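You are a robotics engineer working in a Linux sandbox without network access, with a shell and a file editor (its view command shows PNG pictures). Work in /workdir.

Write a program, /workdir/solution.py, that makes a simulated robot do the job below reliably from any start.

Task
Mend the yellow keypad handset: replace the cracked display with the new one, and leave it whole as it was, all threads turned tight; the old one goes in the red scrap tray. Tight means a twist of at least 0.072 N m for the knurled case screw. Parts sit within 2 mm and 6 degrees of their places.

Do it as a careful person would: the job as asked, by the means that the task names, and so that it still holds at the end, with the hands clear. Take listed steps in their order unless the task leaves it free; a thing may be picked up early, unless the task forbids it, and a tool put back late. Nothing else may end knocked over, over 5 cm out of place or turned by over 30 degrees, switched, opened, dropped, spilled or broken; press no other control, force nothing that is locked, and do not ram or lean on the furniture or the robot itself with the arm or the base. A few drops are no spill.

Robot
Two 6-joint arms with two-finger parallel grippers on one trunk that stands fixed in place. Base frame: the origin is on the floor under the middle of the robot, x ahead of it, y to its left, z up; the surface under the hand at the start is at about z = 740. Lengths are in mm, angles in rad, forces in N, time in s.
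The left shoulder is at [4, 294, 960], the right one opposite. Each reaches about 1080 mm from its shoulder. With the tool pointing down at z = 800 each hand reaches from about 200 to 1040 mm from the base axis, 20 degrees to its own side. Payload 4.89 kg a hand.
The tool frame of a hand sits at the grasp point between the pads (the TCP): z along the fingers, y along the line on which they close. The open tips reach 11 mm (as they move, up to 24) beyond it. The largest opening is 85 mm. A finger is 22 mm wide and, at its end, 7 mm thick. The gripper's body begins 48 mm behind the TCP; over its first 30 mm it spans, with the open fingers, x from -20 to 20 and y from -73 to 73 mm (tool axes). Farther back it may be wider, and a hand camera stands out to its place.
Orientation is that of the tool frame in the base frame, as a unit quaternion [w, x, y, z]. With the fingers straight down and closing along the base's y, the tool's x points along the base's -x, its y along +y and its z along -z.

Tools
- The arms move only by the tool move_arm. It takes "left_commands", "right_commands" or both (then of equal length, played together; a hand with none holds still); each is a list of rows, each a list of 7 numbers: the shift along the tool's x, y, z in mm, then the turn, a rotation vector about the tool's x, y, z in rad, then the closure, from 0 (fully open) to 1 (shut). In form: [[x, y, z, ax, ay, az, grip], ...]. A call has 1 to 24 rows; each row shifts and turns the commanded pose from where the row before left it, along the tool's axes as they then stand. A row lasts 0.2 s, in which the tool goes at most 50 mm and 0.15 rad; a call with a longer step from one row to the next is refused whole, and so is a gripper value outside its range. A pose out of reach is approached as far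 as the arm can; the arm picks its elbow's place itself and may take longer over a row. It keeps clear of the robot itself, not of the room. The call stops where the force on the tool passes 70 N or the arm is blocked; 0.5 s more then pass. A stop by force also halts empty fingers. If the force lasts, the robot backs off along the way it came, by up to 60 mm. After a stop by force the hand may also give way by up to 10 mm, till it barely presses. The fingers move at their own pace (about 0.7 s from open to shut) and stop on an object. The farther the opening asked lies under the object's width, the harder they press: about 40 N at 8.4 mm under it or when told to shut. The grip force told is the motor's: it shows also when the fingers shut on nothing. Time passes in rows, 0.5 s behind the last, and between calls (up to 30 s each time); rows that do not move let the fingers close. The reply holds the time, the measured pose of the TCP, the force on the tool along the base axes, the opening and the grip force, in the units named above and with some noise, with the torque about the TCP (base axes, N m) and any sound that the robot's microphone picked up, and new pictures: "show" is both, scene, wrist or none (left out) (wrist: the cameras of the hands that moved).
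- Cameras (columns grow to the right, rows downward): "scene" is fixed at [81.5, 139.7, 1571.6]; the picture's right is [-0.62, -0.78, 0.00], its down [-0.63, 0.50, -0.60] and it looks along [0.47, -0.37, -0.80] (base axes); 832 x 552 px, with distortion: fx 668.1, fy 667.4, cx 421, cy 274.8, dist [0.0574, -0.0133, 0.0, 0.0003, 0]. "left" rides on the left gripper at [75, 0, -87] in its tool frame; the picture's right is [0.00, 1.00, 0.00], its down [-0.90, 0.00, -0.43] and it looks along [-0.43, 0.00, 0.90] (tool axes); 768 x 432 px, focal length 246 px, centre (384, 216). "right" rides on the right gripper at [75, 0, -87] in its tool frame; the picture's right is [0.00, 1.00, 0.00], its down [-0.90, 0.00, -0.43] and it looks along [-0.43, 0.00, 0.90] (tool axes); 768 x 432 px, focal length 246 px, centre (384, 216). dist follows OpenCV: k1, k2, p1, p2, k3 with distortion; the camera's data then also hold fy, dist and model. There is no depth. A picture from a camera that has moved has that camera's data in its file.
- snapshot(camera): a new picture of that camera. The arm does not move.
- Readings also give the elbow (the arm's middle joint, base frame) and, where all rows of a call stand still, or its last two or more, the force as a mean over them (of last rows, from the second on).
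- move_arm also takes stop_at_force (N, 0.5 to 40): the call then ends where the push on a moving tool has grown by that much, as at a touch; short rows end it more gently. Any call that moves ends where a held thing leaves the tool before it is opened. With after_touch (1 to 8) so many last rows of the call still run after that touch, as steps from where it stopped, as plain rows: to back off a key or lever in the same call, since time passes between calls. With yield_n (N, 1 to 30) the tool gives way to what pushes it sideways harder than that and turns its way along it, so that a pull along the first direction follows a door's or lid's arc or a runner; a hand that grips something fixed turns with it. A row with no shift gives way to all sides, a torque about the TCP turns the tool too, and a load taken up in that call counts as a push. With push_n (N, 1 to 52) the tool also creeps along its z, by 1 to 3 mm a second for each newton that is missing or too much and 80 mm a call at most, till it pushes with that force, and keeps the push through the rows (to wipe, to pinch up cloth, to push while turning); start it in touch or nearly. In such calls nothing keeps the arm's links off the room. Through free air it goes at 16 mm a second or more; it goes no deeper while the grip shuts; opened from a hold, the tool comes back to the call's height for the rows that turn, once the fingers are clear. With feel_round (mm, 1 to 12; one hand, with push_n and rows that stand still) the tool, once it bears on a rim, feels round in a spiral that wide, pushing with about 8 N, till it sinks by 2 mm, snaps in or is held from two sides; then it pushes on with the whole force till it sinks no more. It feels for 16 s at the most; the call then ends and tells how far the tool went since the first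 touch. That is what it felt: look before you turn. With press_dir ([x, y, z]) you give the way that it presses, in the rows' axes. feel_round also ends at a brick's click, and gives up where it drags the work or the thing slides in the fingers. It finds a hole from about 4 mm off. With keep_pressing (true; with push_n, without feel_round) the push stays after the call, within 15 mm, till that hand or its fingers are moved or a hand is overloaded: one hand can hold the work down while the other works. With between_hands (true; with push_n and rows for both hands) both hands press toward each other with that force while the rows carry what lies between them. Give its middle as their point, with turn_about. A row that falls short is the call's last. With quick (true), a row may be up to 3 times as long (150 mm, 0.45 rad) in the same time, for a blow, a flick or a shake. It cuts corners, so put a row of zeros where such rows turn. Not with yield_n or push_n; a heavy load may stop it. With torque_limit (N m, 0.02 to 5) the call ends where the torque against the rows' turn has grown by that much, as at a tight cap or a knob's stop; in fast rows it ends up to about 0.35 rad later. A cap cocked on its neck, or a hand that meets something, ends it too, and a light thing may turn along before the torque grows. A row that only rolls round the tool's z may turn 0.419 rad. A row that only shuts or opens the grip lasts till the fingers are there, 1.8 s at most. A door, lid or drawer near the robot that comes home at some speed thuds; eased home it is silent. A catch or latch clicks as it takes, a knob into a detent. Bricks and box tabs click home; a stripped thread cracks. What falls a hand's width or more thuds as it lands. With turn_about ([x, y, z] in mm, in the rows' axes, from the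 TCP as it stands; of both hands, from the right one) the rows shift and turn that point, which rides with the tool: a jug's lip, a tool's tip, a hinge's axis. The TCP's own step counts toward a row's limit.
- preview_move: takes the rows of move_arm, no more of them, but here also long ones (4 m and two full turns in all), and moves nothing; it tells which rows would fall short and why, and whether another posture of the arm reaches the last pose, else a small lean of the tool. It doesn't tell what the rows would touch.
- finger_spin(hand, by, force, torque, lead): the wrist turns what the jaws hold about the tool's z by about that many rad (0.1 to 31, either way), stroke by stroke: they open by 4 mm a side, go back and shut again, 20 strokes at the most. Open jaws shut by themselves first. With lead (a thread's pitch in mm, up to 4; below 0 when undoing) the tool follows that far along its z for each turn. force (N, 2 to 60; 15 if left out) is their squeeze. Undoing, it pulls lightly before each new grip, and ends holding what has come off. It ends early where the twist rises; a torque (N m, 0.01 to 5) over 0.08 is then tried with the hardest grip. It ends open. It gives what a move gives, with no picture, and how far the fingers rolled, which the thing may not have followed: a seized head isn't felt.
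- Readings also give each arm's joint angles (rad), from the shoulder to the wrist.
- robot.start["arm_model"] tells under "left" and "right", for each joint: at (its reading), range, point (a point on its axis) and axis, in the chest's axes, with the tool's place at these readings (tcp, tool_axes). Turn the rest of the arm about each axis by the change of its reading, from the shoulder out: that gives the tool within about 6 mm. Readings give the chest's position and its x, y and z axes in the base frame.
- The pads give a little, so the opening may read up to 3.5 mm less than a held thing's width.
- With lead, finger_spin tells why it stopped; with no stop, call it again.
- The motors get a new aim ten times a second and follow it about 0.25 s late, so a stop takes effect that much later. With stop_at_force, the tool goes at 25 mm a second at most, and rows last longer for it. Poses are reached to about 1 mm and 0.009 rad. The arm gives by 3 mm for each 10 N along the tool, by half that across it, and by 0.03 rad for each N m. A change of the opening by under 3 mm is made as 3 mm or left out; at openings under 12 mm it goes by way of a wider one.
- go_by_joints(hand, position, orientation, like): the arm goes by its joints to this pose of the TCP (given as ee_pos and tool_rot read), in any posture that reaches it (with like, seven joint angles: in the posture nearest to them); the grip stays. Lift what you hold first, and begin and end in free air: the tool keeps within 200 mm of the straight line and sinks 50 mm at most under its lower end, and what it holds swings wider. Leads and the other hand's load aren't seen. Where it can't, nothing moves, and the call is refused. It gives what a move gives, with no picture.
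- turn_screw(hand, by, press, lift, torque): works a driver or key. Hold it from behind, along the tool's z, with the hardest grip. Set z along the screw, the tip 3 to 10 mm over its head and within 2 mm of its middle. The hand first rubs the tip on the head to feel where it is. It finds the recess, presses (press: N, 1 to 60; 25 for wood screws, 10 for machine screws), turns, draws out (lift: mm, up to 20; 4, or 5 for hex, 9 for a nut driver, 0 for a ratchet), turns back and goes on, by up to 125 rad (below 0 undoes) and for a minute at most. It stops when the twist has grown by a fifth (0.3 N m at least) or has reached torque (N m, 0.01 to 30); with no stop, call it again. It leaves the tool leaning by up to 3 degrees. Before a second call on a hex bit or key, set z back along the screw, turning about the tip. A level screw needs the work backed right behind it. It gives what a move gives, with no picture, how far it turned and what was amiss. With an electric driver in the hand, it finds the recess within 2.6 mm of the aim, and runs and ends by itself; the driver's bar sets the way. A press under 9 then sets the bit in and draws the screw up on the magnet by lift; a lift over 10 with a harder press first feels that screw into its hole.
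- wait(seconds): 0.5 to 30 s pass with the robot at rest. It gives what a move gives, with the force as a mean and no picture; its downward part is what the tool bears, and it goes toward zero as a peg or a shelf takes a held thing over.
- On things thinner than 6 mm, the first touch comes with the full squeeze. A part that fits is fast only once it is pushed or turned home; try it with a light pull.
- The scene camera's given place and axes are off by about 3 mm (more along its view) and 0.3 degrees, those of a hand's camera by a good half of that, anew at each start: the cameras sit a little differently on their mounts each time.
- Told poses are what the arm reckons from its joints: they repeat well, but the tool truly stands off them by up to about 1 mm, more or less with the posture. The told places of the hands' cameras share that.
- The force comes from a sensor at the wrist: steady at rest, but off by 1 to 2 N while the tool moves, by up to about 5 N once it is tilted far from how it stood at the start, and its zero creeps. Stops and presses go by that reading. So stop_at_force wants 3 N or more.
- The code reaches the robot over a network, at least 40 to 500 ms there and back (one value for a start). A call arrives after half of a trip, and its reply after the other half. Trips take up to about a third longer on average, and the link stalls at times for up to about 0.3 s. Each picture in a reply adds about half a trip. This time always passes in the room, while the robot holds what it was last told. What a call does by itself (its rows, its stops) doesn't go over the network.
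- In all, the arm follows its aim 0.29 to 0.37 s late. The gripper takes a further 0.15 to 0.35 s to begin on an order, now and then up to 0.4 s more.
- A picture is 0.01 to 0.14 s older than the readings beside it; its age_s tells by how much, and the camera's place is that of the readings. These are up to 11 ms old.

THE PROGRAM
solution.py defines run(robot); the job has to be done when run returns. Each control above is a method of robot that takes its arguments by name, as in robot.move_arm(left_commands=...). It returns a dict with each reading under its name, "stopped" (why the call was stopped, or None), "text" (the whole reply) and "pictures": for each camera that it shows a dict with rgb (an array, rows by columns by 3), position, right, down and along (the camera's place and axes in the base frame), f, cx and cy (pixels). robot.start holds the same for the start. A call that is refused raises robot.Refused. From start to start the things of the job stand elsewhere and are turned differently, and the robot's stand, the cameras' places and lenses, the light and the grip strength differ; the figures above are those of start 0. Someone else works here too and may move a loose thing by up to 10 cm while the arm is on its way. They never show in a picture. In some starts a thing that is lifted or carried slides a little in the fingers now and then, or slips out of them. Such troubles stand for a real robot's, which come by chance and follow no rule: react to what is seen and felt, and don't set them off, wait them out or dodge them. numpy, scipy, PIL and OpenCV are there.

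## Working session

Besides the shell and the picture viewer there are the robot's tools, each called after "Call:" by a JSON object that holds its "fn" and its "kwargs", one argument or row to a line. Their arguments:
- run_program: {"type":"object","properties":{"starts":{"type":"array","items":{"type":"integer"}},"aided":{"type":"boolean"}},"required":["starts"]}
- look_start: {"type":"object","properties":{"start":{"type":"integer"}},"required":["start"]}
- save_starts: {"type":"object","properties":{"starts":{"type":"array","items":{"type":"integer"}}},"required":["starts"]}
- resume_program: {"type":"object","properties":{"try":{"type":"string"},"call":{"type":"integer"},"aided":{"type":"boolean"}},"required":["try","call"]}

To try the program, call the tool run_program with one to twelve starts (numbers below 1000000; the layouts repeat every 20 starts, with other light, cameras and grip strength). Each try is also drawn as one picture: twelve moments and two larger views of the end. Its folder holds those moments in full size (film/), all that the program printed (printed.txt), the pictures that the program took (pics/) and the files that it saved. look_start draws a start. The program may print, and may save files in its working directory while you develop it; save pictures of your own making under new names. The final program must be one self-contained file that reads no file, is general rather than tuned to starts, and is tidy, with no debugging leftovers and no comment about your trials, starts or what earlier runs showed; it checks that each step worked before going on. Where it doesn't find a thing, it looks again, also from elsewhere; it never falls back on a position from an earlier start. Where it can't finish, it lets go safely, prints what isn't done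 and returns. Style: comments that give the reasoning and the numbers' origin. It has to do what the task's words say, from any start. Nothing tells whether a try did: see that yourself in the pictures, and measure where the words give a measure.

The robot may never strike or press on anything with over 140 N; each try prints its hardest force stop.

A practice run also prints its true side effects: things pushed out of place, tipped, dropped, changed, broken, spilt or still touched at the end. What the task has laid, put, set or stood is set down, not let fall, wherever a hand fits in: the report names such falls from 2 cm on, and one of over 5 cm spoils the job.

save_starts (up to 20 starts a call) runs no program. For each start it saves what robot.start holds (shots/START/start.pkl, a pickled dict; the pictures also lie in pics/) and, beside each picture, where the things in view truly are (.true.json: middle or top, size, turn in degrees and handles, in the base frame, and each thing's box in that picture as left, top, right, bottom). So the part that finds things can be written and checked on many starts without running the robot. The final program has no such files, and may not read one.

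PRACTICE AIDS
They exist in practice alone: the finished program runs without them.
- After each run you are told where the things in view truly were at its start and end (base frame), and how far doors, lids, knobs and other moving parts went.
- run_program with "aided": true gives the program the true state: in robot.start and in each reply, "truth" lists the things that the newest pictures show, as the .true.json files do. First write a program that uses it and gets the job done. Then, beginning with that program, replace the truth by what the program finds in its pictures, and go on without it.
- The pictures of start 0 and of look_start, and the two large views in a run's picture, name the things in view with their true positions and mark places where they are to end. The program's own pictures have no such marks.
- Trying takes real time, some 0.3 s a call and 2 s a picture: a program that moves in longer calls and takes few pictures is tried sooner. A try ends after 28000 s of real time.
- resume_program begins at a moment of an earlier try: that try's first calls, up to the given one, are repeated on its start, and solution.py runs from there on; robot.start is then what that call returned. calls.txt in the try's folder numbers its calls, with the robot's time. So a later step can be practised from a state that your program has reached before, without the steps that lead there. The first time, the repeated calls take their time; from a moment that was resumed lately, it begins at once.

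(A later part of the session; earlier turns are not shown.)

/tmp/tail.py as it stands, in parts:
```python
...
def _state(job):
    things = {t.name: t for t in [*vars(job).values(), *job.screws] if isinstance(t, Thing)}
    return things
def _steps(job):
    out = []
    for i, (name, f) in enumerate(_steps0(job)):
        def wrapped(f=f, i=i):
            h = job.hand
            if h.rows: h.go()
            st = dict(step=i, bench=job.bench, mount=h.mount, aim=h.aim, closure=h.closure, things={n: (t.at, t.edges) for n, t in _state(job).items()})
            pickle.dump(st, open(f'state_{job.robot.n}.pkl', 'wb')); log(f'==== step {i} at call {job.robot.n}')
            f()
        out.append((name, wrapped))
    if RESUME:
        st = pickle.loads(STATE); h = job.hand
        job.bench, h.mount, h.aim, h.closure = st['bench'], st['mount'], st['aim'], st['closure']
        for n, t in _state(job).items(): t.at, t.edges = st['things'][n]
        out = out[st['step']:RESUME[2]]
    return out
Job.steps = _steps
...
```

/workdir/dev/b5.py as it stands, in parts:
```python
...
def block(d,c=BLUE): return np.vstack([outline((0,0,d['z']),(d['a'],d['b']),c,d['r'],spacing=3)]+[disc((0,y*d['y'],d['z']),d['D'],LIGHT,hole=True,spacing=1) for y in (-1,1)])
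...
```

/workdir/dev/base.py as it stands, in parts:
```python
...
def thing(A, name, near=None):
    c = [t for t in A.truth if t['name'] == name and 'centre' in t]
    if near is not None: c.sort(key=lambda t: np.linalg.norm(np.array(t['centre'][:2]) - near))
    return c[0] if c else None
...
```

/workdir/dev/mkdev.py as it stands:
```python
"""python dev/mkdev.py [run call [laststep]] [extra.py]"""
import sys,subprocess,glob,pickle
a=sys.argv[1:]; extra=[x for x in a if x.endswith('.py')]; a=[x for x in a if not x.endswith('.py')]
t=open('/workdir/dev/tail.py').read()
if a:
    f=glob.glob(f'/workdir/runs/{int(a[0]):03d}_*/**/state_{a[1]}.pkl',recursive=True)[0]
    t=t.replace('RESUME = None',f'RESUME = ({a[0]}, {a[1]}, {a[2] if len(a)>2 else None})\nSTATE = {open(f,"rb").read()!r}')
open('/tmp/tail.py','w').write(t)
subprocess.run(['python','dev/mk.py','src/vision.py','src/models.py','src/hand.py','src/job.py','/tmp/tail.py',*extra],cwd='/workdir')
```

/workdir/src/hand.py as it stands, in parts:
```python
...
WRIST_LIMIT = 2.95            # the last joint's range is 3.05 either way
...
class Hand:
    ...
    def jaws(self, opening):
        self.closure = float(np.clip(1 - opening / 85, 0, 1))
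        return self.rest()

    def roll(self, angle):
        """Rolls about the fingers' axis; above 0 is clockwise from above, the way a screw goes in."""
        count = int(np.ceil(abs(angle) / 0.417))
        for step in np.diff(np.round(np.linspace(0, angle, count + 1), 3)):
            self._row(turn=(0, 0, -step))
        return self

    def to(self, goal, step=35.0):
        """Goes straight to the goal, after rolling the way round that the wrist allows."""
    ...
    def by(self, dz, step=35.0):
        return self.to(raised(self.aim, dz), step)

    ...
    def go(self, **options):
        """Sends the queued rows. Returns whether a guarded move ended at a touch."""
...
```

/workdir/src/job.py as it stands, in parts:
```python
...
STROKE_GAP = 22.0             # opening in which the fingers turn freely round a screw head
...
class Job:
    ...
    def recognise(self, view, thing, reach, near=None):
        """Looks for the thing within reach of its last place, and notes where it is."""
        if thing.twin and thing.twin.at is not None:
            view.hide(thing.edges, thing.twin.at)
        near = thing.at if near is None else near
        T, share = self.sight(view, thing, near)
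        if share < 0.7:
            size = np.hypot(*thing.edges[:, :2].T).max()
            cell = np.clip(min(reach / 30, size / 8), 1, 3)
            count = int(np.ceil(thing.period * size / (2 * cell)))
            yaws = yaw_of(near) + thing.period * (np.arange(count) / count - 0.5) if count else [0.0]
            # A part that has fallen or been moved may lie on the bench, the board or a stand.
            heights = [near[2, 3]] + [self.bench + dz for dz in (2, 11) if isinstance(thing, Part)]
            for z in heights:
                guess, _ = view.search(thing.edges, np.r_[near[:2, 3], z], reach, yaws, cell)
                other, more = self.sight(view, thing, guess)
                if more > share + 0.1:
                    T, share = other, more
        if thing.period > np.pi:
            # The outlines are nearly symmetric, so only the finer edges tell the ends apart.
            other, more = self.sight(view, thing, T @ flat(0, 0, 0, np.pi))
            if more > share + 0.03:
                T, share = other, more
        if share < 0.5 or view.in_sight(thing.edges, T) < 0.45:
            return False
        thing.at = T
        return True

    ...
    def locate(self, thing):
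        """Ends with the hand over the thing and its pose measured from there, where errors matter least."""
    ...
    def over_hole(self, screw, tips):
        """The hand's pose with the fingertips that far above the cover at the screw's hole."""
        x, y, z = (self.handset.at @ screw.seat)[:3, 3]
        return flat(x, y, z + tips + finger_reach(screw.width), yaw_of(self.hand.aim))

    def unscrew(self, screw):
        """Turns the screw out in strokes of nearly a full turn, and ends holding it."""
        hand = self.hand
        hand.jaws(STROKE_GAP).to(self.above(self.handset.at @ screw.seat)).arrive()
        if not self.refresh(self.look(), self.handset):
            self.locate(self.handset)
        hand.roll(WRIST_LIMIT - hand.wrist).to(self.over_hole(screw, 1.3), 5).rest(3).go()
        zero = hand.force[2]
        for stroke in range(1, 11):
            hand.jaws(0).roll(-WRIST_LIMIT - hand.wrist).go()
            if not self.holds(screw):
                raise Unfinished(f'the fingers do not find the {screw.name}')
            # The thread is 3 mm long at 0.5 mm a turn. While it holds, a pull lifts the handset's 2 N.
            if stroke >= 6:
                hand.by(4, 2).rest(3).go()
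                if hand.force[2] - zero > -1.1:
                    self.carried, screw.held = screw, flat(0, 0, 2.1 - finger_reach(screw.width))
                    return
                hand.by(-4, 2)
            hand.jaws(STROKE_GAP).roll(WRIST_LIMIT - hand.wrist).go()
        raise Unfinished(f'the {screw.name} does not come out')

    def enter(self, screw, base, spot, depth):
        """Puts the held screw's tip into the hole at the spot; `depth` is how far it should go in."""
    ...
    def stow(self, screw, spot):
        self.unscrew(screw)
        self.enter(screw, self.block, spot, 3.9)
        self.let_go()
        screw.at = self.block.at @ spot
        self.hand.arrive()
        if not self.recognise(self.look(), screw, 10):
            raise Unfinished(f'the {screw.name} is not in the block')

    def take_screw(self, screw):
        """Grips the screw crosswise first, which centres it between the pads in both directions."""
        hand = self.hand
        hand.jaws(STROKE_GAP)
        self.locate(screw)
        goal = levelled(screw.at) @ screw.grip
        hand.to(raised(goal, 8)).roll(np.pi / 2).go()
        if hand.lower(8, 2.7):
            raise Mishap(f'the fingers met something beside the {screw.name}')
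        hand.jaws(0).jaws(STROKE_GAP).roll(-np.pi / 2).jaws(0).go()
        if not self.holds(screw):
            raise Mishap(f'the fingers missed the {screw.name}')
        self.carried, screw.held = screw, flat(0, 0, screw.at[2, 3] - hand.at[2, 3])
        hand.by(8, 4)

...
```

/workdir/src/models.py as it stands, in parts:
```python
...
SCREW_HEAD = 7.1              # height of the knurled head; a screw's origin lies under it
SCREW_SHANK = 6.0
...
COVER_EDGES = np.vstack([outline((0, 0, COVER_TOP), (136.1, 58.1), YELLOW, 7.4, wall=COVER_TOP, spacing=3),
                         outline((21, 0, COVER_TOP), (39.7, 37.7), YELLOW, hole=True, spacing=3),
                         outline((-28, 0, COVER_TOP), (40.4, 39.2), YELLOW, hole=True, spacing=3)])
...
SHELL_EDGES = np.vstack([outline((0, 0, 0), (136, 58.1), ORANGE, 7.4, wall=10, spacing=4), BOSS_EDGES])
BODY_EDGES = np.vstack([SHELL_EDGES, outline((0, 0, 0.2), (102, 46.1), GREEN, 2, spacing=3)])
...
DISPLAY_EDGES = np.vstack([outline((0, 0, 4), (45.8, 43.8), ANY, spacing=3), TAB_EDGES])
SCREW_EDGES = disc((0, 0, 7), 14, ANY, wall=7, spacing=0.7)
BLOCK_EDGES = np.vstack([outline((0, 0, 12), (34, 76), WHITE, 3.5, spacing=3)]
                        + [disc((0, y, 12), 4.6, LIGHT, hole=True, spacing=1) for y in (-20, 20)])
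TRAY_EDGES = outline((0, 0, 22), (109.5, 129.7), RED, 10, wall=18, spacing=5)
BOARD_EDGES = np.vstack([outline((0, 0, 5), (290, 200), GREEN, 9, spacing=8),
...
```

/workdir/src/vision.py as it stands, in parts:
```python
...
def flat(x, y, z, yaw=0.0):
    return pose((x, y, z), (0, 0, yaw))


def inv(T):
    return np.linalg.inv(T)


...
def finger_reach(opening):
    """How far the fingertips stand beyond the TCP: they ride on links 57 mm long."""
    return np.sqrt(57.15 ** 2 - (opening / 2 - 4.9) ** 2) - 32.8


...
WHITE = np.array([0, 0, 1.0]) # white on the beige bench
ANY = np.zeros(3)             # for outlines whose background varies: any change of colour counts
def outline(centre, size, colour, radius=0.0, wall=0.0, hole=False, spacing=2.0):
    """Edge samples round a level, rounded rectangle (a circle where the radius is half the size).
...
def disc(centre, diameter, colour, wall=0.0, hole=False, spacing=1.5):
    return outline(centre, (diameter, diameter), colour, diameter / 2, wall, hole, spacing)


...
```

View /tmp/m.png

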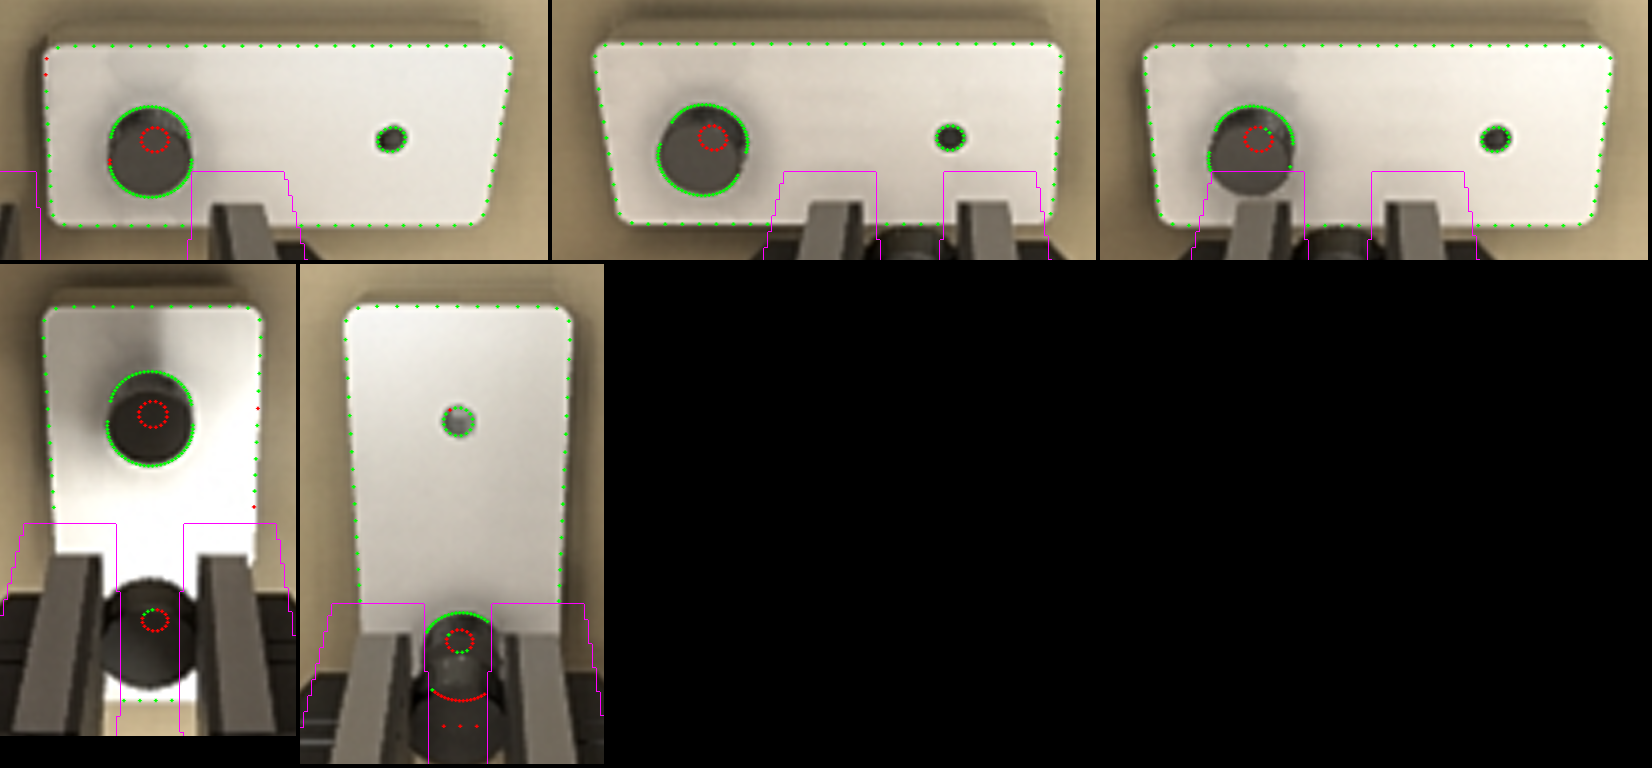

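```bash
cd /workdir; python - <<'E'
s=open('src/models.py').read()
a=s.index('BLOCK_EDGES'); b=s.index('TRAY_EDGES')
s=s[:a]+"BLOCK_EDGES = outline((0, 0, 12), (34.2, 76.2), WHITE, 3.5, spacing=3)\n"+s[b:]
s=s.replace("SCREW_EDGES = disc((0, 0, 7), 14, ANY, wall=7, spacing=0.7)","SCREW_EDGES = disc((0, 0, SCREW_HEAD), 13.5, ANY, wall=SCREW_HEAD, spacing=0.7)")
open('src/models.py','w').write(s)
s=open('src/job.py').read()
s=s.replace('''                if more > share + 0.1:
                    T, share = other, more
        if thing.period > np.pi:''','''                if more > share + 0.1:
                    T, share = other, more
                if share > 0.8:
                    break
        if thing.period > np.pi:''')
s=s.replace('''                    self.carried, screw.held = screw, flat(0, 0, 2.1 - finger_reach(screw.width))
                    return
                hand.by(-4, 2)
            hand.jaws(STROKE_GAP).roll(WRIST_LIMIT - hand.wrist).go()
''','''                    self.carried, screw.held = screw, inv(screw.grip)
                    return
                hand.by(-4, 2)
            # The fingers follow the head up, so that it can be set down on its underside later.
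            hand.jaws(STROKE_GAP).to(self.over_hole(screw, min(1.3 + 0.55 * stroke, 4.5)))
            hand.roll(WRIST_LIMIT - hand.wrist).go()
''')
s=s.replace("self.enter(screw, self.block, spot, 3.9)","self.enter(screw, self.block, spot, SCREW_SHANK)")
s=s.replace('''    def take_screw(self, screw):
        """Grips the screw crosswise first, which centres it between the pads in both directions."""
        hand = self.hand
        hand.jaws(STROKE_GAP)
''','''    def take_screw(self, screw):
        """Grips the screw crosswise first, which centres it between the pads in both directions."""
        hand = self.hand
        hand.jaws(STROKE_GAP)
        # The block is loose, and takes the screws along if it is moved.
        in_block = inv(self.block.at) @ screw.at
        self.locate(self.block)
        screw.at = self.block.at @ in_block
''')
open('src/job.py','w').write(s)
s=open('dev/tail.py').read()
s=s.replace("for n, t in _state(job).items(): t.at, t.edges = st['things'][n]","""for n, t in _state(job).items():
            t.at = st['things'][n][0]
        job.handset.edges = {2: COVER_EDGES, 3: COVER_EDGES, 4: BODY_EDGES, 5: BODY_EDGES, 6: BODY_EDGES, 7: SHELL_EDGES, 8: COVER_EDGES}.get(st['step'], job.handset.edges)""")
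open('dev/tail.py','w').write(s)
E
python dev/mkdev.py 11 19
```

```text
(no output)
```

Call:
{"fn": "resume_program", "kwargs": {
  "try": "011_start22",
  "call": 19,
  "aided": true
}}

```text
start 22: the program ran to its end; ended at 267 s after 108 calls; force stops 0; side effects: none; picture: runs/012_start22/film.png
truly, at the start (base frame, mm): new display middle [560.0, -123.0, 754.0], turned -88.0 degrees; display retainer middle [685.0, -260.0, 765.0], turned -90.0 degrees; keypad middle [657.0, -260.0, 771.0], turned -90.0 degrees; yellow front cover middle [685.0, -260.0, 768.0], turned -90.0 degrees; knurled case screw middle [624.0, -260.0, 774.0], turned -90.0 degrees; knurled case screw middle [746.0, -260.0, 774.0], turned -90.0 degrees; cracked display middle [705.0, -260.0, 764.0], turned -90.0 degrees; red scrap tray top [725.0, -440.0, 744.0], turned -90.0 degrees; processor shield middle [565.0, 109.0, 754.0], turned -90.0 degrees; zoom camera middle [620.0, 109.0, 754.0], turned -90.0 degrees; vibration motor middle [565.0, 161.0, 755.0], turned -90.0 degrees; wide camera middle [620.0, 161.0, 754.0], turned -90.0 degrees; spares board middle [658.0, -59.0, 749.0], turned -88.0 degrees; lens ring middle [675.0, 161.0, 754.0], turned -90.0 degrees; charging port module middle [565.0, 213.0, 755.0], turned -90.0 degrees; sim holder middle [620.0, 213.0, 754.0], turned -90.0 degrees
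truly, at the end (base frame, mm): new display middle [559.0, -116.0, 754.0], turned -87.0 degrees; display retainer middle [733.0, -106.0, 755.0], turned -88.0 degrees; keypad middle [705.0, -108.0, 761.0], turned -88.0 degrees; earpiece capsule middle [780.0, -105.0, 759.0], turned -88.0 degrees; yellow front cover middle [711.0, -8.0, 755.0], turned -88.0 degrees; knurled case screw middle [585.0, -430.0, 753.0], turned -33.0 degrees; knurled case screw middle [586.0, -391.0, 753.0], turned -31.0 degrees; cracked display middle [725.0, -438.0, 746.0], turned -90.0 degrees; red scrap tray top [725.0, -440.0, 744.0], turned -90.0 degrees; spares board middle [658.0, -59.0, 749.0], turned -88.0 degrees; handset body middle [685.0, -260.0, 762.0], turned -90.0 degrees; processor shield middle [565.0, 109.0, 754.0], turned -90.0 degrees; zoom camera middle [620.0, 109.0, 754.0], turned -90.0 degrees; speaker module middle [565.0, 265.0, 755.0], turned -90.0 degrees; vibration motor middle [565.0, 161.0, 755.0], turned -90.0 degrees; charging port module middle [565.0, 213.0, 755.0], turned -90.0 degrees
done: take out the case screws
done: lift off cover and retainer
done: put the cracked display in the scrap tray
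new display: the fingers missed the new display
new display: the fingers missed the new display
new display: the fingers missed the new display
new display: the fingers missed the new display
new display: the fingers missed the new display
stopped: the new display would not go to its place. Not done: fit the new display; put back retainer, keypad and earpiece; put back the cover; turn the case screws tight
```

```bash
cd /workdir && cat src/job.py
```

```text
from vision import *
from models import *
from hand import *

# --------------------------------------------------------------------------- the job

TIGHT = 0.086                 # N m: the 0.072 asked for, plus three times the scatter of its measurement
LOOK = 50.0                   # TCP above the handset's body: the fingertips pass 7 mm over the screw heads
CARRY = 17.0                  # a carried part's underside above the body: clear of all, yet a fall stays under 5 cm
STROKE_GAP = 22.0             # opening in which the fingers turn freely round a screw head

# How far a pose may be off its guess (mm along x, y, z and rad about them).
LEVEL = (2, 2, 0.15, 0.001, 0.001, 0.03)
SEATED = (1, 1, 1, 0.015, 0.015, 0.015)
LOOSE = (3, 3, 6, 0.08, 0.08, 0.05)
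IN_PADS = (2, 0.15, 0.8, 0.004, 0.02, 0.004)


class Unfinished(Exception):
    """The job cannot go on; the message says why."""


class Thing:
    """Something that is known by its edges; `at` is the pose in which it was last seen."""

    def __init__(self, name, edges, period=2 * np.pi):
        self.name, self.edges = name, edges
        self.period = period          # the turn after which it looks the same
        self.at = None
        self.twin = None              # another thing that looks like it


class Part(Thing):
    """A thing that is carried, always by its two long sides."""

    def __init__(self, name, edges, width, seat, tips, grip_x=0.0, hover=4.0, period=2 * np.pi):
        super().__init__(name, edges, period)
        self.width = width
        self.seat = flat(*seat)       # its place in the handset's frame
        self.hover = hover            # from this height on it may meet something on its way into the seat
        self.grip = flat(grip_x, 0, tips + finger_reach(width))
        self.held = None              # its pose in the hand's frame, while it is held


class Job:
    def __init__(self, robot):
        self.robot = robot
        self.hand = Hand(robot, 'right')
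        self.handset = Thing('handset', np.vstack([COVER_EDGES, CRADLE_EDGES, shifted(KEYPAD_EDGES, (-28, 0, 5))]))
        self.board = Thing('spares board', BOARD_EDGES)
        self.block = Thing('screw block', BLOCK_EDGES, np.pi)
        self.tray = Thing('scrap tray', TRAY_EDGES, np.pi)
        # The fingertips stay above the ribs, 1.3 to 1.5 mm high, that hold the parts in their places.
        self.cover = Part('cover', COVER_EDGES, 58, (0, 0, 0), 3.0, hover=13.0)
        self.retainer = Part('retainer', RETAINER_EDGES, 50, (0, 0, 0), 1.6, grip_x=-5.0, hover=7.0)
        self.keypad = Part('keypad', KEYPAD_EDGES, 42, (-28, 0, 5), 2.0)
        self.earpiece = Part('earpiece', EARPIECE_EDGES, 22, (47, 0, 5), 1.8, period=np.pi)
        self.old = Part('cracked display', DISPLAY_EDGES, 44, (20, 0, 0), 1.7)
        self.new = Part('new display', DISPLAY_EDGES, 44, (20, 0, 0), 1.9)
        self.screws = [Part(f'{end} screw', SCREW_EDGES, 14, (x, 0, COVER_TOP), 1.4, period=0)
                       for end, x in zip(('lower', 'upper'), SCREW_X)]
        for one, other in ((self.old, self.new), self.screws):
            one.twin, other.twin = other, one
        self.bench = BENCH
        self.carried = None

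    # ----------------------------------------------------------------------- finding things

    def above(self, T, height=LOOK):
        return at_height(levelled(T), self.bench + BODY_TOP + height)

    def sight(self, view, thing, guess):
        """Fits the thing near the guess: level and at the guess's height, unless it clearly lies otherwise."""
        T, share = view.fit(thing.edges, guess, LEVEL)
        if share < 0.8 and thing.period:
            loose, more = view.fit(thing.edges, T, LOOSE)
            if more > share + 0.12:
                return loose, more
        return T, share

    def recognise(self, view, thing, reach, near=None):
        """Looks for the thing within reach of its last place, and notes where it is."""
        if thing.twin and thing.twin.at is not None:
            view.hide(thing.edges, thing.twin.at)
        near = thing.at if near is None else near
        T, share = self.sight(view, thing, near)
        if share < 0.7:
            size = np.hypot(*thing.edges[:, :2].T).max()
            cell = np.clip(min(reach / 30, size / 8), 1, 3)
            count = int(np.ceil(thing.period * size / (2 * cell)))
            yaws = yaw_of(near) + thing.period * (np.arange(count) / count - 0.5) if count else [0.0]
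            # A part that has fallen or been moved may lie on the bench, the board or a stand.
            heights = [near[2, 3]] + [self.bench + dz for dz in (2, 11) if isinstance(thing, Part)]
            for z in heights:
                guess, _ = view.search(thing.edges, np.r_[near[:2, 3], z], reach, yaws, cell)
                other, more = self.sight(view, thing, guess)
                if more > share + 0.1:
                    T, share = other, more
                if share > 0.8:
                    break
        if thing.period > np.pi:
            # The outlines are nearly symmetric, so only the finer edges tell the ends apart.
            other, more = self.sight(view, thing, T @ flat(0, 0, 0, np.pi))
            if more > share + 0.03:
                T, share = other, more
        if share < 0.5 or view.in_sight(thing.edges, T) < 0.45:
            return False
        thing.at = T
        return True

    def hunt(self, thing):
        """Looks for a thing that is not at its place from three sides, then from higher up if the hand is empty."""
        x, y = thing.at[:2, 3]
        for height, reach in [(LOOK, 130)] if self.carried else [(100, 130), (220, 260)]:
            for yaw in (0, np.pi / 2, -np.pi / 2):
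                self.hand.to(self.above(flat(x, y, 0, yaw), height)).arrive()
                if self.recognise(self.look(), thing, reach):
                    return
        raise Unfinished(f'the {thing.name} is not to be found')

    def look(self):
        view = self.hand.look()
        if self.carried:
            view.hide(self.carried.edges, self.hand.at @ self.carried.held)
        return view

    def locate(self, thing):
        """Ends with the hand over the thing and its pose measured from there, where errors matter least."""
        for _ in range(4):
            before = thing.at
            self.hand.to(self.above(self.hand.aim, max(LOOK, self.hand.aim[2, 3] - self.bench - BODY_TOP)))
            self.hand.to(self.above(before)).arrive()
            view = self.look()
            if not self.recognise(view, thing, 40):
                self.hunt(thing)
            elif apart(before, thing.at) < 8 and abs(wrap(yaw_of(before) - yaw_of(thing.at))) < 0.2:
                return view
        raise Unfinished(f'the {thing.name} is seen at another place each time')

    def survey(self):
        """Finds the fixtures from high above the right hand's side of the bench."""
        Hand(self.robot, 'left').to(flat(450, 300, 1060)).arrive()
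        wanted = {self.handset: BODY_TOP, self.board: 0, self.block: 0, self.tray: 0}
        for x, y, yaw in ((610, -230, 0), (500, -350, 0), (560, -80, 0), (600, -250, np.pi / 2)):
            self.hand.jaws(85).to(flat(x, y, BENCH + 320, yaw), 45).arrive()
            view = self.look()
            for thing in (self.handset, self.board, self.block, self.tray):
                if thing in wanted and self.recognise(view, thing, 300, flat(x, y, BENCH + wanted[thing])):
                    del wanted[thing]
                if thing not in wanted:
                    view.hide(thing.edges, thing.at)
            if not wanted:
                return
        raise Unfinished('not found: ' + ', '.join(thing.name for thing in wanted))

    def gauge(self):
        """Finds the camera's true place on the hand and the handset's true height."""
        hand, handset = self.hand, self.handset
        views = []
        for yaw in (np.pi / 2, -np.pi / 2, 0):
            hand.to(self.above(flat(*handset.at[:3, 3], yaw)), 45).arrive()
            views.append(self.look())
        if not self.recognise(views[-1], handset, 40):
            raise Unfinished('the handset is not recognised from close by')
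        edges = np.vstack([COVER_EDGES, CRADLE_EDGES])
        hand.mount, T, share = calibrate(views, edges, levelled(handset.at), 2.0)
        if share < 0.5:
            raise Unfinished('the views of the handset do not agree')
        # Pictures from above cannot tell a high camera from a low bench; a touch on a screw head can.
        top = self.feel_height(T @ self.screws[0].seat @ flat(0, 0, SCREW_HEAD))
        self.bench = top - SCREW_HEAD - COVER_TOP - BODY_TOP
        hand.mount, T, _ = calibrate(views, edges, at_height(levelled(T), self.bench + BODY_TOP), 0.01)
        handset.at, handset.edges = levelled(T), COVER_EDGES
        for thing in (self.board, self.block, self.tray):
            thing.at = at_height(levelled(thing.at), self.bench)
        for part in (self.cover, self.retainer, self.keypad, self.earpiece, self.old, *self.screws):
            part.at = handset.at @ part.seat

    def feel_height(self, spot):
        """Touches the spot with shut fingers and returns its height."""
        hand, reach = self.hand, finger_reach(0)
        hand.jaws(0).to(self.above(spot)).to(raised(levelled(spot), reach + 5)).arrive()
        if not hand.lower(11):
            raise Unfinished('the fingers feel nothing where a screw head should be')
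        hand.press()
        height = hand.at[2, 3] - reach
        hand.to(self.above(hand.aim))
        return height

    def refresh(self, view, thing):
        """Follows a small shift of a fixture. False if the picture shows that it is not at its place."""
        if view.in_sight(thing.edges, thing.at) < 0.3:
            return True
        T, share = view.fit(thing.edges, thing.at, LEVEL)
        if share > 0.4:
            thing.at = at_height(levelled(T), thing.at[2, 3])
        return share > 0.4

    # ----------------------------------------------------------------------- carrying parts

    def holds(self, part):
        """The pads give, so the opening reads up to 3.5 mm under the width; empty fingers close further."""
        return abs(self.hand.opening - part.width + 1) < 3

    def pick(self, part):
        hand = self.hand
        hand.jaws(part.width + 11)
        self.locate(part)
        goal = part.at @ part.grip
        hand.align(at_height(goal, hand.aim[2, 3])).to(raised(goal, 8)).go()
        if hand.lower(8, 2.7):
            raise Mishap(f'the fingers met something beside the {part.name}')
        # 8.4 mm under the width gives the full grip.
        hand.jaws(part.width - 8.5).go()
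        if not self.holds(part):
            raise Mishap(f'the fingers missed the {part.name}')
        self.carried, part.held = part, inv(part.grip)
        hand.by(6, 3)

    def in_hand(self, view, part):
        """Measures how the part lies in the fingers: it can slide and pitch, but the pads fix the rest."""
        if not self.holds(part):
            raise Mishap(f'the {part.name} slipped out')
        now = self.hand.at @ part.held
        T, share = view.fit(part.edges, now, IN_PADS)
        if share < 0.7:
            for dx in (-8, -4, 0, 4, 8):
                for pitch in (-0.16, -0.08, 0, 0.08, 0.16):
                    other, more = view.fit(part.edges, now @ pose((dx, 0, 0), (0, pitch, 0)), IN_PADS)
                    if more > share + 0.1:
                        T, share = other, more
        if share > 0.3:
            x, y, z, _, pitch, yaw = twist(inv(self.hand.at) @ T)
            # A pitch under 0.012 rad is within the scatter of the fit.
            part.held = pose((x, y, z), (0, pitch if abs(pitch) > 0.012 else 0, yaw))

    def bring(self, part, base, spot):
        """Carries the part over a spot on a fixture and measures both. Returns the hand's goal there."""
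        hand = self.hand
        hand.to(at_height(hand.aim @ part.held, self.bench + BODY_TOP + CARRY) @ inv(part.held), 12)
        for _ in range(4):
            before = base.at
            hand.to(self.above(before @ spot, CARRY) @ inv(part.held), 25).arrive()
            view = hand.look()
            self.in_hand(view, part)
            view.hide(part.edges, hand.at @ part.held)
            if not (self.refresh(view, base) or self.recognise(view, base, 130)):
                self.hunt(base)
            if apart(before, base.at) < 5:
                return base.at @ spot @ inv(part.held)
        raise Unfinished(f'the {base.name} is seen at another place each time')

    def put(self, part, base, spot):
        hand = self.hand
        for _ in range(4):
            goal = self.bring(part, base, spot)
            hand.align(at_height(goal, hand.aim[2, 3])).to(raised(goal, part.hover), 12).go()
            hand.lower(part.hover + 3)
            hand.press()
            # Higher than this it rests on a rib.
            if hand.at[2, 3] - goal[2, 3] < (1.0 if base is self.handset else 2.5):
                break
        self.let_go()

    def let_go(self):
        """Opens the fingers and queues the way up. The part is then to be looked for under them."""
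        hand, part = self.hand, self.carried
        if part:
            part.at, self.carried = levelled(hand.at @ part.held), None
            hand.jaws(part.width + 11)
        hand.to(at_height(hand.aim, max(hand.aim[2, 3], self.bench + BODY_TOP + LOOK)), 15)

    def sits(self, part, base, spot):
        """Looks whether the part lies at its spot: flat in its seat, or well on its stand."""
        part.at = base.at @ spot if apart(part.at, base.at @ spot) < 3 else part.at
        view = self.locate(part)
        if base is not self.handset:
            return apart(part.at, base.at @ spot) < 12 and tilt_of(part.at) < 0.1
        T, _ = view.fit(part.edges, part.at, SEATED)
        view.hide(part.edges, T)
        self.refresh(view, base)
        off = twist(inv(base.at @ spot) @ T)
        return np.hypot(*off[:2]) < 1.2 and off[2] < 1.2 and tilt_of(T) < 0.03 and abs(off[5]) < 0.03

    def move(self, part, base, spot):
        """Takes the part from where it is to the spot, and again if it slips or does not sit right."""
        for _ in range(5):
            try:
                self.pick(part)
                self.put(part, base, spot)
            except Mishap as mishap:
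                print(f'{part.name}: {mishap}')
                self.let_go()
                continue
            if self.sits(part, base, spot):
                return
            print(f'{part.name}: it does not sit right yet')
        raise Unfinished(f'the {part.name} would not go to its place')

    # ----------------------------------------------------------------------- screws

    def over_hole(self, screw, tips):
        """The hand's pose with the fingertips that far above the cover at the screw's hole."""
        x, y, z = (self.handset.at @ screw.seat)[:3, 3]
        return flat(x, y, z + tips + finger_reach(screw.width), yaw_of(self.hand.aim))

    def unscrew(self, screw):
        """Turns the screw out in strokes of nearly a full turn, and ends holding it."""
        hand = self.hand
        hand.jaws(STROKE_GAP).to(self.above(self.handset.at @ screw.seat)).arrive()
        if not self.refresh(self.look(), self.handset):
            self.locate(self.handset)
        hand.roll(WRIST_LIMIT - hand.wrist).to(self.over_hole(screw, 1.3), 5).rest(3).go()
        zero = hand.force[2]
        for stroke in range(1, 11):
            hand.jaws(0).roll(-WRIST_LIMIT - hand.wrist).go()
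            if not self.holds(screw):
                raise Unfinished(f'the fingers do not find the {screw.name}')
            # The thread is 3 mm long at 0.5 mm a turn. While it holds, a pull lifts the handset's 2 N.
            if stroke >= 6:
                hand.by(4, 2).rest(3).go()
                if hand.force[2] - zero > -1.1:
                    self.carried, screw.held = screw, inv(screw.grip)
                    return
                hand.by(-4, 2)
            # The fingers follow the head up, so that it can be set down on its underside later.
            hand.jaws(STROKE_GAP).to(self.over_hole(screw, min(1.3 + 0.55 * stroke, 4.5)))
            hand.roll(WRIST_LIMIT - hand.wrist).go()
        raise Unfinished(f'the {screw.name} does not come out')

    def enter(self, screw, base, spot, depth):
        """Puts the held screw's tip into the hole at the spot; `depth` is how far it should go in."""
        hand = self.hand
        hand.to(self.above(hand.aim), 6)
        for _ in range(4):
            before = base.at
            hand.to(self.above(before @ spot), 25).arrive()
            view = self.look()
            if not self.holds(screw):
                raise Mishap(f'the {screw.name} slipped out')
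            if not (self.refresh(view, base) or self.recognise(view, base, 130)):
                self.hunt(base)
            if apart(before, base.at) < 5:
                break
        touching = raised(base.at @ spot, SCREW_SHANK) @ inv(screw.held)
        for dx, dy in ((0, 0), (0.5, 0), (-0.5, 0), (0, 0.5), (0, -0.5), (1, 0), (-1, 0)):
            hand.to(touching @ flat(dx, dy, 2.5), 6).go()
            hand.lower(2.5 + depth + 2)
            hand.press()
            if touching[2, 3] - hand.at[2, 3] > depth / 2:
                return
            hand.by(3)
        raise Mishap(f'the {screw.name} does not find its hole')

    def stow(self, screw, spot):
        self.unscrew(screw)
        self.enter(screw, self.block, spot, SCREW_SHANK)
        self.let_go()
        screw.at = self.block.at @ spot
        self.hand.arrive()
        if not self.recognise(self.look(), screw, 10):
            raise Unfinished(f'the {screw.name} is not in the block')

    def take_screw(self, screw):
        """Grips the screw crosswise first, which centres it between the pads in both directions."""
        hand = self.hand
        hand.jaws(STROKE_GAP)
        # The block is loose, and takes the screws along if it is moved.
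        in_block = inv(self.block.at) @ screw.at
        self.locate(self.block)
        screw.at = self.block.at @ in_block
        self.locate(screw)
        goal = levelled(screw.at) @ screw.grip
        hand.to(raised(goal, 8)).roll(np.pi / 2).go()
        if hand.lower(8, 2.7):
            raise Mishap(f'the fingers met something beside the {screw.name}')
        hand.jaws(0).jaws(STROKE_GAP).roll(-np.pi / 2).jaws(0).go()
        if not self.holds(screw):
            raise Mishap(f'the fingers missed the {screw.name}')
        self.carried, screw.held = screw, flat(0, 0, screw.at[2, 3] - hand.at[2, 3])
        hand.by(8, 4)

    def tighten(self, screw):
        """Turns the entered screw in till it is tight. Returns the twist reached."""
        hand = self.hand
        # Turning back first lets the start of the thread drop in square.
        hand.roll(-WRIST_LIMIT - hand.wrist).rest().go()
        turned, twisted, zero = 0.0, 0.0, 0.0
        while turned < 48:
            if hand.wrist > WRIST_LIMIT - 0.1:
                hand.jaws(STROKE_GAP).to(self.over_hole(screw, 2.5)).roll(-WRIST_LIMIT - hand.wrist).rest().go()
                self.carried = None
                zero = hand.mean_torque(4 if turned > 22 else 1)
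                # The fingers go down 1.2 mm, more than a stroke takes, so they never pull on the thread.
                hand.jaws(0).by(-1.2)
            # The head seats after 30 rad or more; the twist then rises by 0.11 N m a radian.
            step = max(28 - turned, 0.7) if twisted < 0.04 else max((TIGHT + 0.008 - twisted) / 0.11, 0.08)
            step = min(step, WRIST_LIMIT - hand.wrist)
            hand.roll(step).rest().go()
            turned += step
            if not self.holds(screw):
                raise Unfinished(f'the fingers lost the {screw.name}')
            twisted = hand.torque - zero
            if twisted > TIGHT - 0.015:
                twisted = hand.mean_torque(4) - zero
                if twisted >= TIGHT:
                    break
        hand.jaws(STROKE_GAP).to(self.above(hand.aim), 10)
        self.carried, screw.at = None, self.handset.at @ screw.seat
        return twisted

    def fasten(self, screw):
        self.take_screw(screw)
        self.enter(screw, self.handset, screw.seat, 2.5)
        twisted = self.tighten(screw)
        head = screw.at @ flat(0, 0, SCREW_HEAD)
        proud = self.feel_height(head) - head[2, 3]
        print(f'{screw.name}: twist {twisted:.3f} N m, head {proud:+.1f} mm against before')
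        if twisted < TIGHT or proud > 1.0:
            raise Unfinished(f'the {screw.name} is not home and tight')

    # ----------------------------------------------------------------------- the steps

    def take_out_screws(self):
        for screw, y in zip(self.screws, (-20, 20)):
            self.stow(screw, flat(0, y, 12))

    def open_case(self):
        # Cover and retainer are shells: their rims hang 10 and 4 mm below the tops of their stands.
        self.move(self.cover, self.board, flat(55, 50, 9))
        self.handset.edges = SHELL_EDGES
        self.move(self.retainer, self.board, flat(73, -50, 12))
        self.handset.edges = BODY_EDGES

    def scrap_old_display(self):
        self.move(self.old, self.tray, flat(0, 0, 4))

    def fit_new_display(self):
        self.new.at = self.board.at @ flat(-100, -60, 12)
        self.move(self.new, self.handset, self.new.seat)

    def fit_retainer(self):
        self.handset.edges = SHELL_EDGES
        self.move(self.retainer, self.handset, self.retainer.seat)
        # Keypad and earpiece have ridden on the retainer.
        for part in (self.keypad, self.earpiece):
            part.at = self.handset.at @ part.seat
            if not self.sits(part, self.handset, part.seat):
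                self.move(part, self.handset, part.seat)

    def fit_cover(self):
        self.move(self.cover, self.handset, self.cover.seat)
        self.handset.edges = COVER_EDGES

    def fasten_screws(self):
        for screw in self.screws:
            self.fasten(screw)

    def steps(self):
        return [('find the handset and the fixtures', self.survey),
                ('gauge the camera and the height', self.gauge),
                ('take out the case screws', self.take_out_screws),
                ('lift off cover and retainer', self.open_case),
                ('put the cracked display in the scrap tray', self.scrap_old_display),
                ('fit the new display', self.fit_new_display),
                ('put back retainer, keypad and earpiece', self.fit_retainer),
                ('put back the cover', self.fit_cover),
                ('turn the case screws tight', self.fasten_screws)]

    def withdraw(self):
        """Sets down whatever is still held, and takes the hand up and clear."""
        hand = self.hand
        if self.carried and self.holds(self.carried):
            hand.go()
            hand.lower((hand.at @ self.carried.held)[2, 3] - self.bench + 3, 2.5)
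        self.let_go()
        hand.to(at_height(hand.aim, max(hand.aim[2, 3], self.bench + 200))).arrive()


def run(robot):
    job = Job(robot)
    steps = job.steps()
    try:
        while steps:
            steps[0][1]()
            print('done:', steps.pop(0)[0])
    except (Unfinished, Mishap, robot.Refused) as trouble:
        print(f'stopped: {trouble}. Not done: ' + '; '.join(name for name, _ in steps))
    job.withdraw()
```

```bash
cd /workdir && cat src/hand.py && cat src/models.py
```

```text
from vision import *

# --------------------------------------------------------------------------- the arm

FLIP = np.diag([-1.0, 1, -1, 1])
WRIST_LIMIT = 2.95            # the last joint's range is 3.05 either way


class Mishap(Exception):
    """A move went wrong, for instance because a part slipped out. The step can be tried again."""


class Hand:
    """One arm. Its poses are upright: flat(x, y, z, 0) has the fingers down and the camera toward the robot.

    Moves are first queued as rows and then sent together by go(), as every call costs time.
    """

    def __init__(self, robot, side):
        self.robot, self.side = robot, side
        self.mount = np.eye(4)
        self.rows = []
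        self._read(robot.start)
        self.aim = self.at.copy()
        self.closure = float(np.clip(1 - self.opening / 85, 0, 1))

    def _read(self, reply):
        def told(name):
            return reply[f'{self.side}_{name}']
        w, x, y, z = told('tool_rot')
        self.at = pose(told('ee_pos'), Rotation.from_quat([x, y, z, w]).as_rotvec()) @ FLIP
        self.opening = told('width')
        self.force = np.array(reply.get(f'{self.side}_mean force', told('force')))
        self.torque = told('ft_torque')[2]
        self.wrist = told('joint angles')[6]

    def _row(self, shift=(0, 0, 0), turn=(0, 0, 0)):
        """Queues one row in the upright axes, rounded as the arm will round it."""
        shift, turn = np.round(shift, 1), np.round(turn, 3)
        self.aim = self.aim @ pose(shift, turn)
        self.wrist -= turn[2]
        self.rows.append([*map(float, FLIP[:3, :3] @ shift), *map(float, FLIP[:3, :3] @ turn), self.closure])

    def rest(self, rows=1):
        for _ in range(rows):
            self._row()
        return self

    def jaws(self, opening):
        self.closure = float(np.clip(1 - opening / 85, 0, 1))
        return self.rest()

    def roll(self, angle):
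        """Rolls about the fingers' axis; above 0 is clockwise from above, the way a screw goes in."""
        count = int(np.ceil(abs(angle) / 0.417))
        for step in np.diff(np.round(np.linspace(0, angle, count + 1), 3)):
            self._row(turn=(0, 0, -step))
        return self

    def to(self, goal, step=35.0):
        """Goes straight to the goal, after rolling the way round that the wrist allows."""
        roll = -wrap(yaw_of(goal) - yaw_of(self.aim))
        if abs(self.wrist + roll) > WRIST_LIMIT + 0.05:
            roll -= np.sign(roll) * 2 * np.pi
        if abs(roll) > 0.3:
            self.roll(roll)
        start = self.aim
        change = twist(inv(start) @ goal)
        count = int(max(1, np.ceil(np.linalg.norm(change[:3]) / step), np.ceil(np.linalg.norm(change[3:]) / 0.12)))
        for share in np.arange(1, count + 1) / count:
            row = twist(inv(self.aim) @ start @ pose(share * change[:3], share * change[3:]))
            self._row(row[:3], row[3:])
        return self

    def by(self, dz, step=35.0):
        return self.to(raised(self.aim, dz), step)

    def align(self, goal):
        """Goes to a goal close by. The arm ignores turns under 0.009 rad, so it swings wider and back."""
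        return self.to(goal @ flat(0, 0, 0, 0.022)).to(goal)

    def go(self, **options):
        """Sends the queued rows. Returns whether a guarded move ended at a touch."""
        rows, self.rows = self.rows, []
        for first in range(0, len(rows), 24):
            reply = self.robot.move_arm(**{f'{self.side}_commands': rows[first:first + 24]}, show='none', **options)
            self._read(reply)
            why = reply['stopped']
            if why and 'stop_at_force' in options and 'as was asked' in why:
                self.aim = at_height(self.aim, self.at[2, 3])
                return True
            if why:
                self.aim = self.at.copy()
                raise Mishap(why)
        return False

    def arrive(self):
        """Ends a move in free air, and learns from it how the arm's landings lie off their aims."""
        turned = any(np.linalg.norm(row[3:6]) > 0.015 for row in self.rows)
        self.rest().go()
        miss = twist(inv(self.aim) @ self.at)
        if np.linalg.norm(miss[:3]) > 5:
            self.aim = self.at.copy()
            raise Mishap('the arm fell short of its goal')
        # Each landing scatters by 0.25 mm on its own, so only a part of the miss is taken over.
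        self.aim = self.aim @ pose(0.3 * miss[:3], 0.3 * turned * miss[3:])

    def lower(self, depth, step=1.5):
        """Goes down by the depth or till it touches; slowly, as a stop takes 0.3 s to act."""
        return self.by(-depth, step).go(stop_at_force=3.5)

    def press(self, depth=1.2):
        """Leans on what it touches; the arm gives like a spring of 3.3 N a millimetre."""
        self.to(at_height(self.aim, self.at[2, 3] - depth)).rest(2).go()

    def mean_torque(self, count):
        """One reading of the twist about the vertical scatters by 0.009 N m, so several are taken."""
        readings = [self.torque]
        for _ in range(count - 1):
            self.rest().go()
            readings.append(self.torque)
        return float(np.mean(readings))

    def look(self):
        picture = self.robot.snapshot(camera=self.side)['pictures'][self.side]
        return View(picture, self.at @ FLIP, self.opening, self.mount)
from vision import *

# --------------------------------------------------------------------------- the things of the job
# Sizes are in mm, measured in close-up pictures. A part's frame has its origin in the middle of its
# underside, and x runs from the keypad's end of the handset to the earpiece's end. The handset's own
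# frame lies in the top face of its black body, where display, retainer and cover all rest.

BENCH = 740.0                 # from the robot's description; a touch on the handset refines it
BODY_TOP = 22.0               # above the bench
COVER_TOP = 11.5
SCREW_X = (-61.0, 61.0)
SCREW_HEAD = 7.1              # height of the knurled head; a screw's origin lies under it
SCREW_SHANK = 6.0

CRADLE_EDGES = np.vstack([outline((0, 0, -13.9), (171.9, 93.9), -ORANGE, 6.3, spacing=4)]
                         + [disc((x, y, -12.9), 6, PALE, spacing=2) for x in (-79, 79) for y in (-40, 40)])
COVER_EDGES = np.vstack([outline((0, 0, COVER_TOP), (136.1, 58.1), YELLOW, 7.4, wall=COVER_TOP, spacing=3),
                         outline((21, 0, COVER_TOP), (39.7, 37.7), YELLOW, hole=True, spacing=3),
                         outline((-28, 0, COVER_TOP), (40.4, 39.2), YELLOW, hole=True, spacing=3)])
BOSS_EDGES = np.vstack([disc((x, 0, 10), size, colour, hole=hole, spacing=1.2) for x in SCREW_X
                        for size, colour, hole in ((10.2, YELLOW, False), (3.9, LIGHT, True))])
SHELL_EDGES = np.vstack([outline((0, 0, 0), (136, 58.1), ORANGE, 7.4, wall=10, spacing=4), BOSS_EDGES])
BODY_EDGES = np.vstack([SHELL_EDGES, outline((0, 0, 0.2), (102, 46.1), GREEN, 2, spacing=3)])
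RETAINER_EDGES = np.vstack([outline((0, 0, 5.2), (106.5, 50.2), ANY, 2, spacing=3),
                            outline((21, 0, 5.2), (39.8, 37.7), ANY, hole=True, spacing=3)])
KEYPAD_EDGES = np.vstack([outline((x, y, 7.2), (6.2, 10.9), LIGHT, spacing=4)
                          for x in (-16, -8, 0, 8) for y in (-13, 0, 13)]
                         + [outline((16, y, 7.2), (6.2, 10.9), colour, spacing=2)
                            for y, colour in ((-13, RED), (13, GREEN))])
EARPIECE_EDGES = np.vstack([outline((0, 0, 4), (8.6, 22.1), RED, 1, wall=4, spacing=1.5),
                            outline((0, 0, 4), (3, 15.2), RED, hole=True, spacing=1.5)])
TAB_EDGES = outline((-21.6, 0, 4), (2.7, 18.1), ORANGE, spacing=0.8)
DISPLAY_EDGES = np.vstack([outline((0, 0, 4), (45.8, 43.8), ANY, spacing=3), TAB_EDGES])
SCREW_EDGES = disc((0, 0, SCREW_HEAD), 13.5, ANY, wall=SCREW_HEAD, spacing=0.7)
BLOCK_EDGES = outline((0, 0, 12), (34.2, 76.2), WHITE, 3.5, spacing=3)
TRAY_EDGES = outline((0, 0, 22), (109.5, 129.7), RED, 10, wall=18, spacing=5)
BOARD_EDGES = np.vstack([outline((0, 0, 5), (290, 200), GREEN, 9, spacing=8),
                         outline((55, 50, 19), (112, 30), LIGHT, spacing=5),
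                         outline((73, -50, 16), (94, 32), LIGHT, spacing=5),
                         outline((-100, 50, 12), (28, 28), LIGHT, spacing=5),
                         outline((-30, -50, 12), (8, 18), LIGHT, spacing=5)])
```

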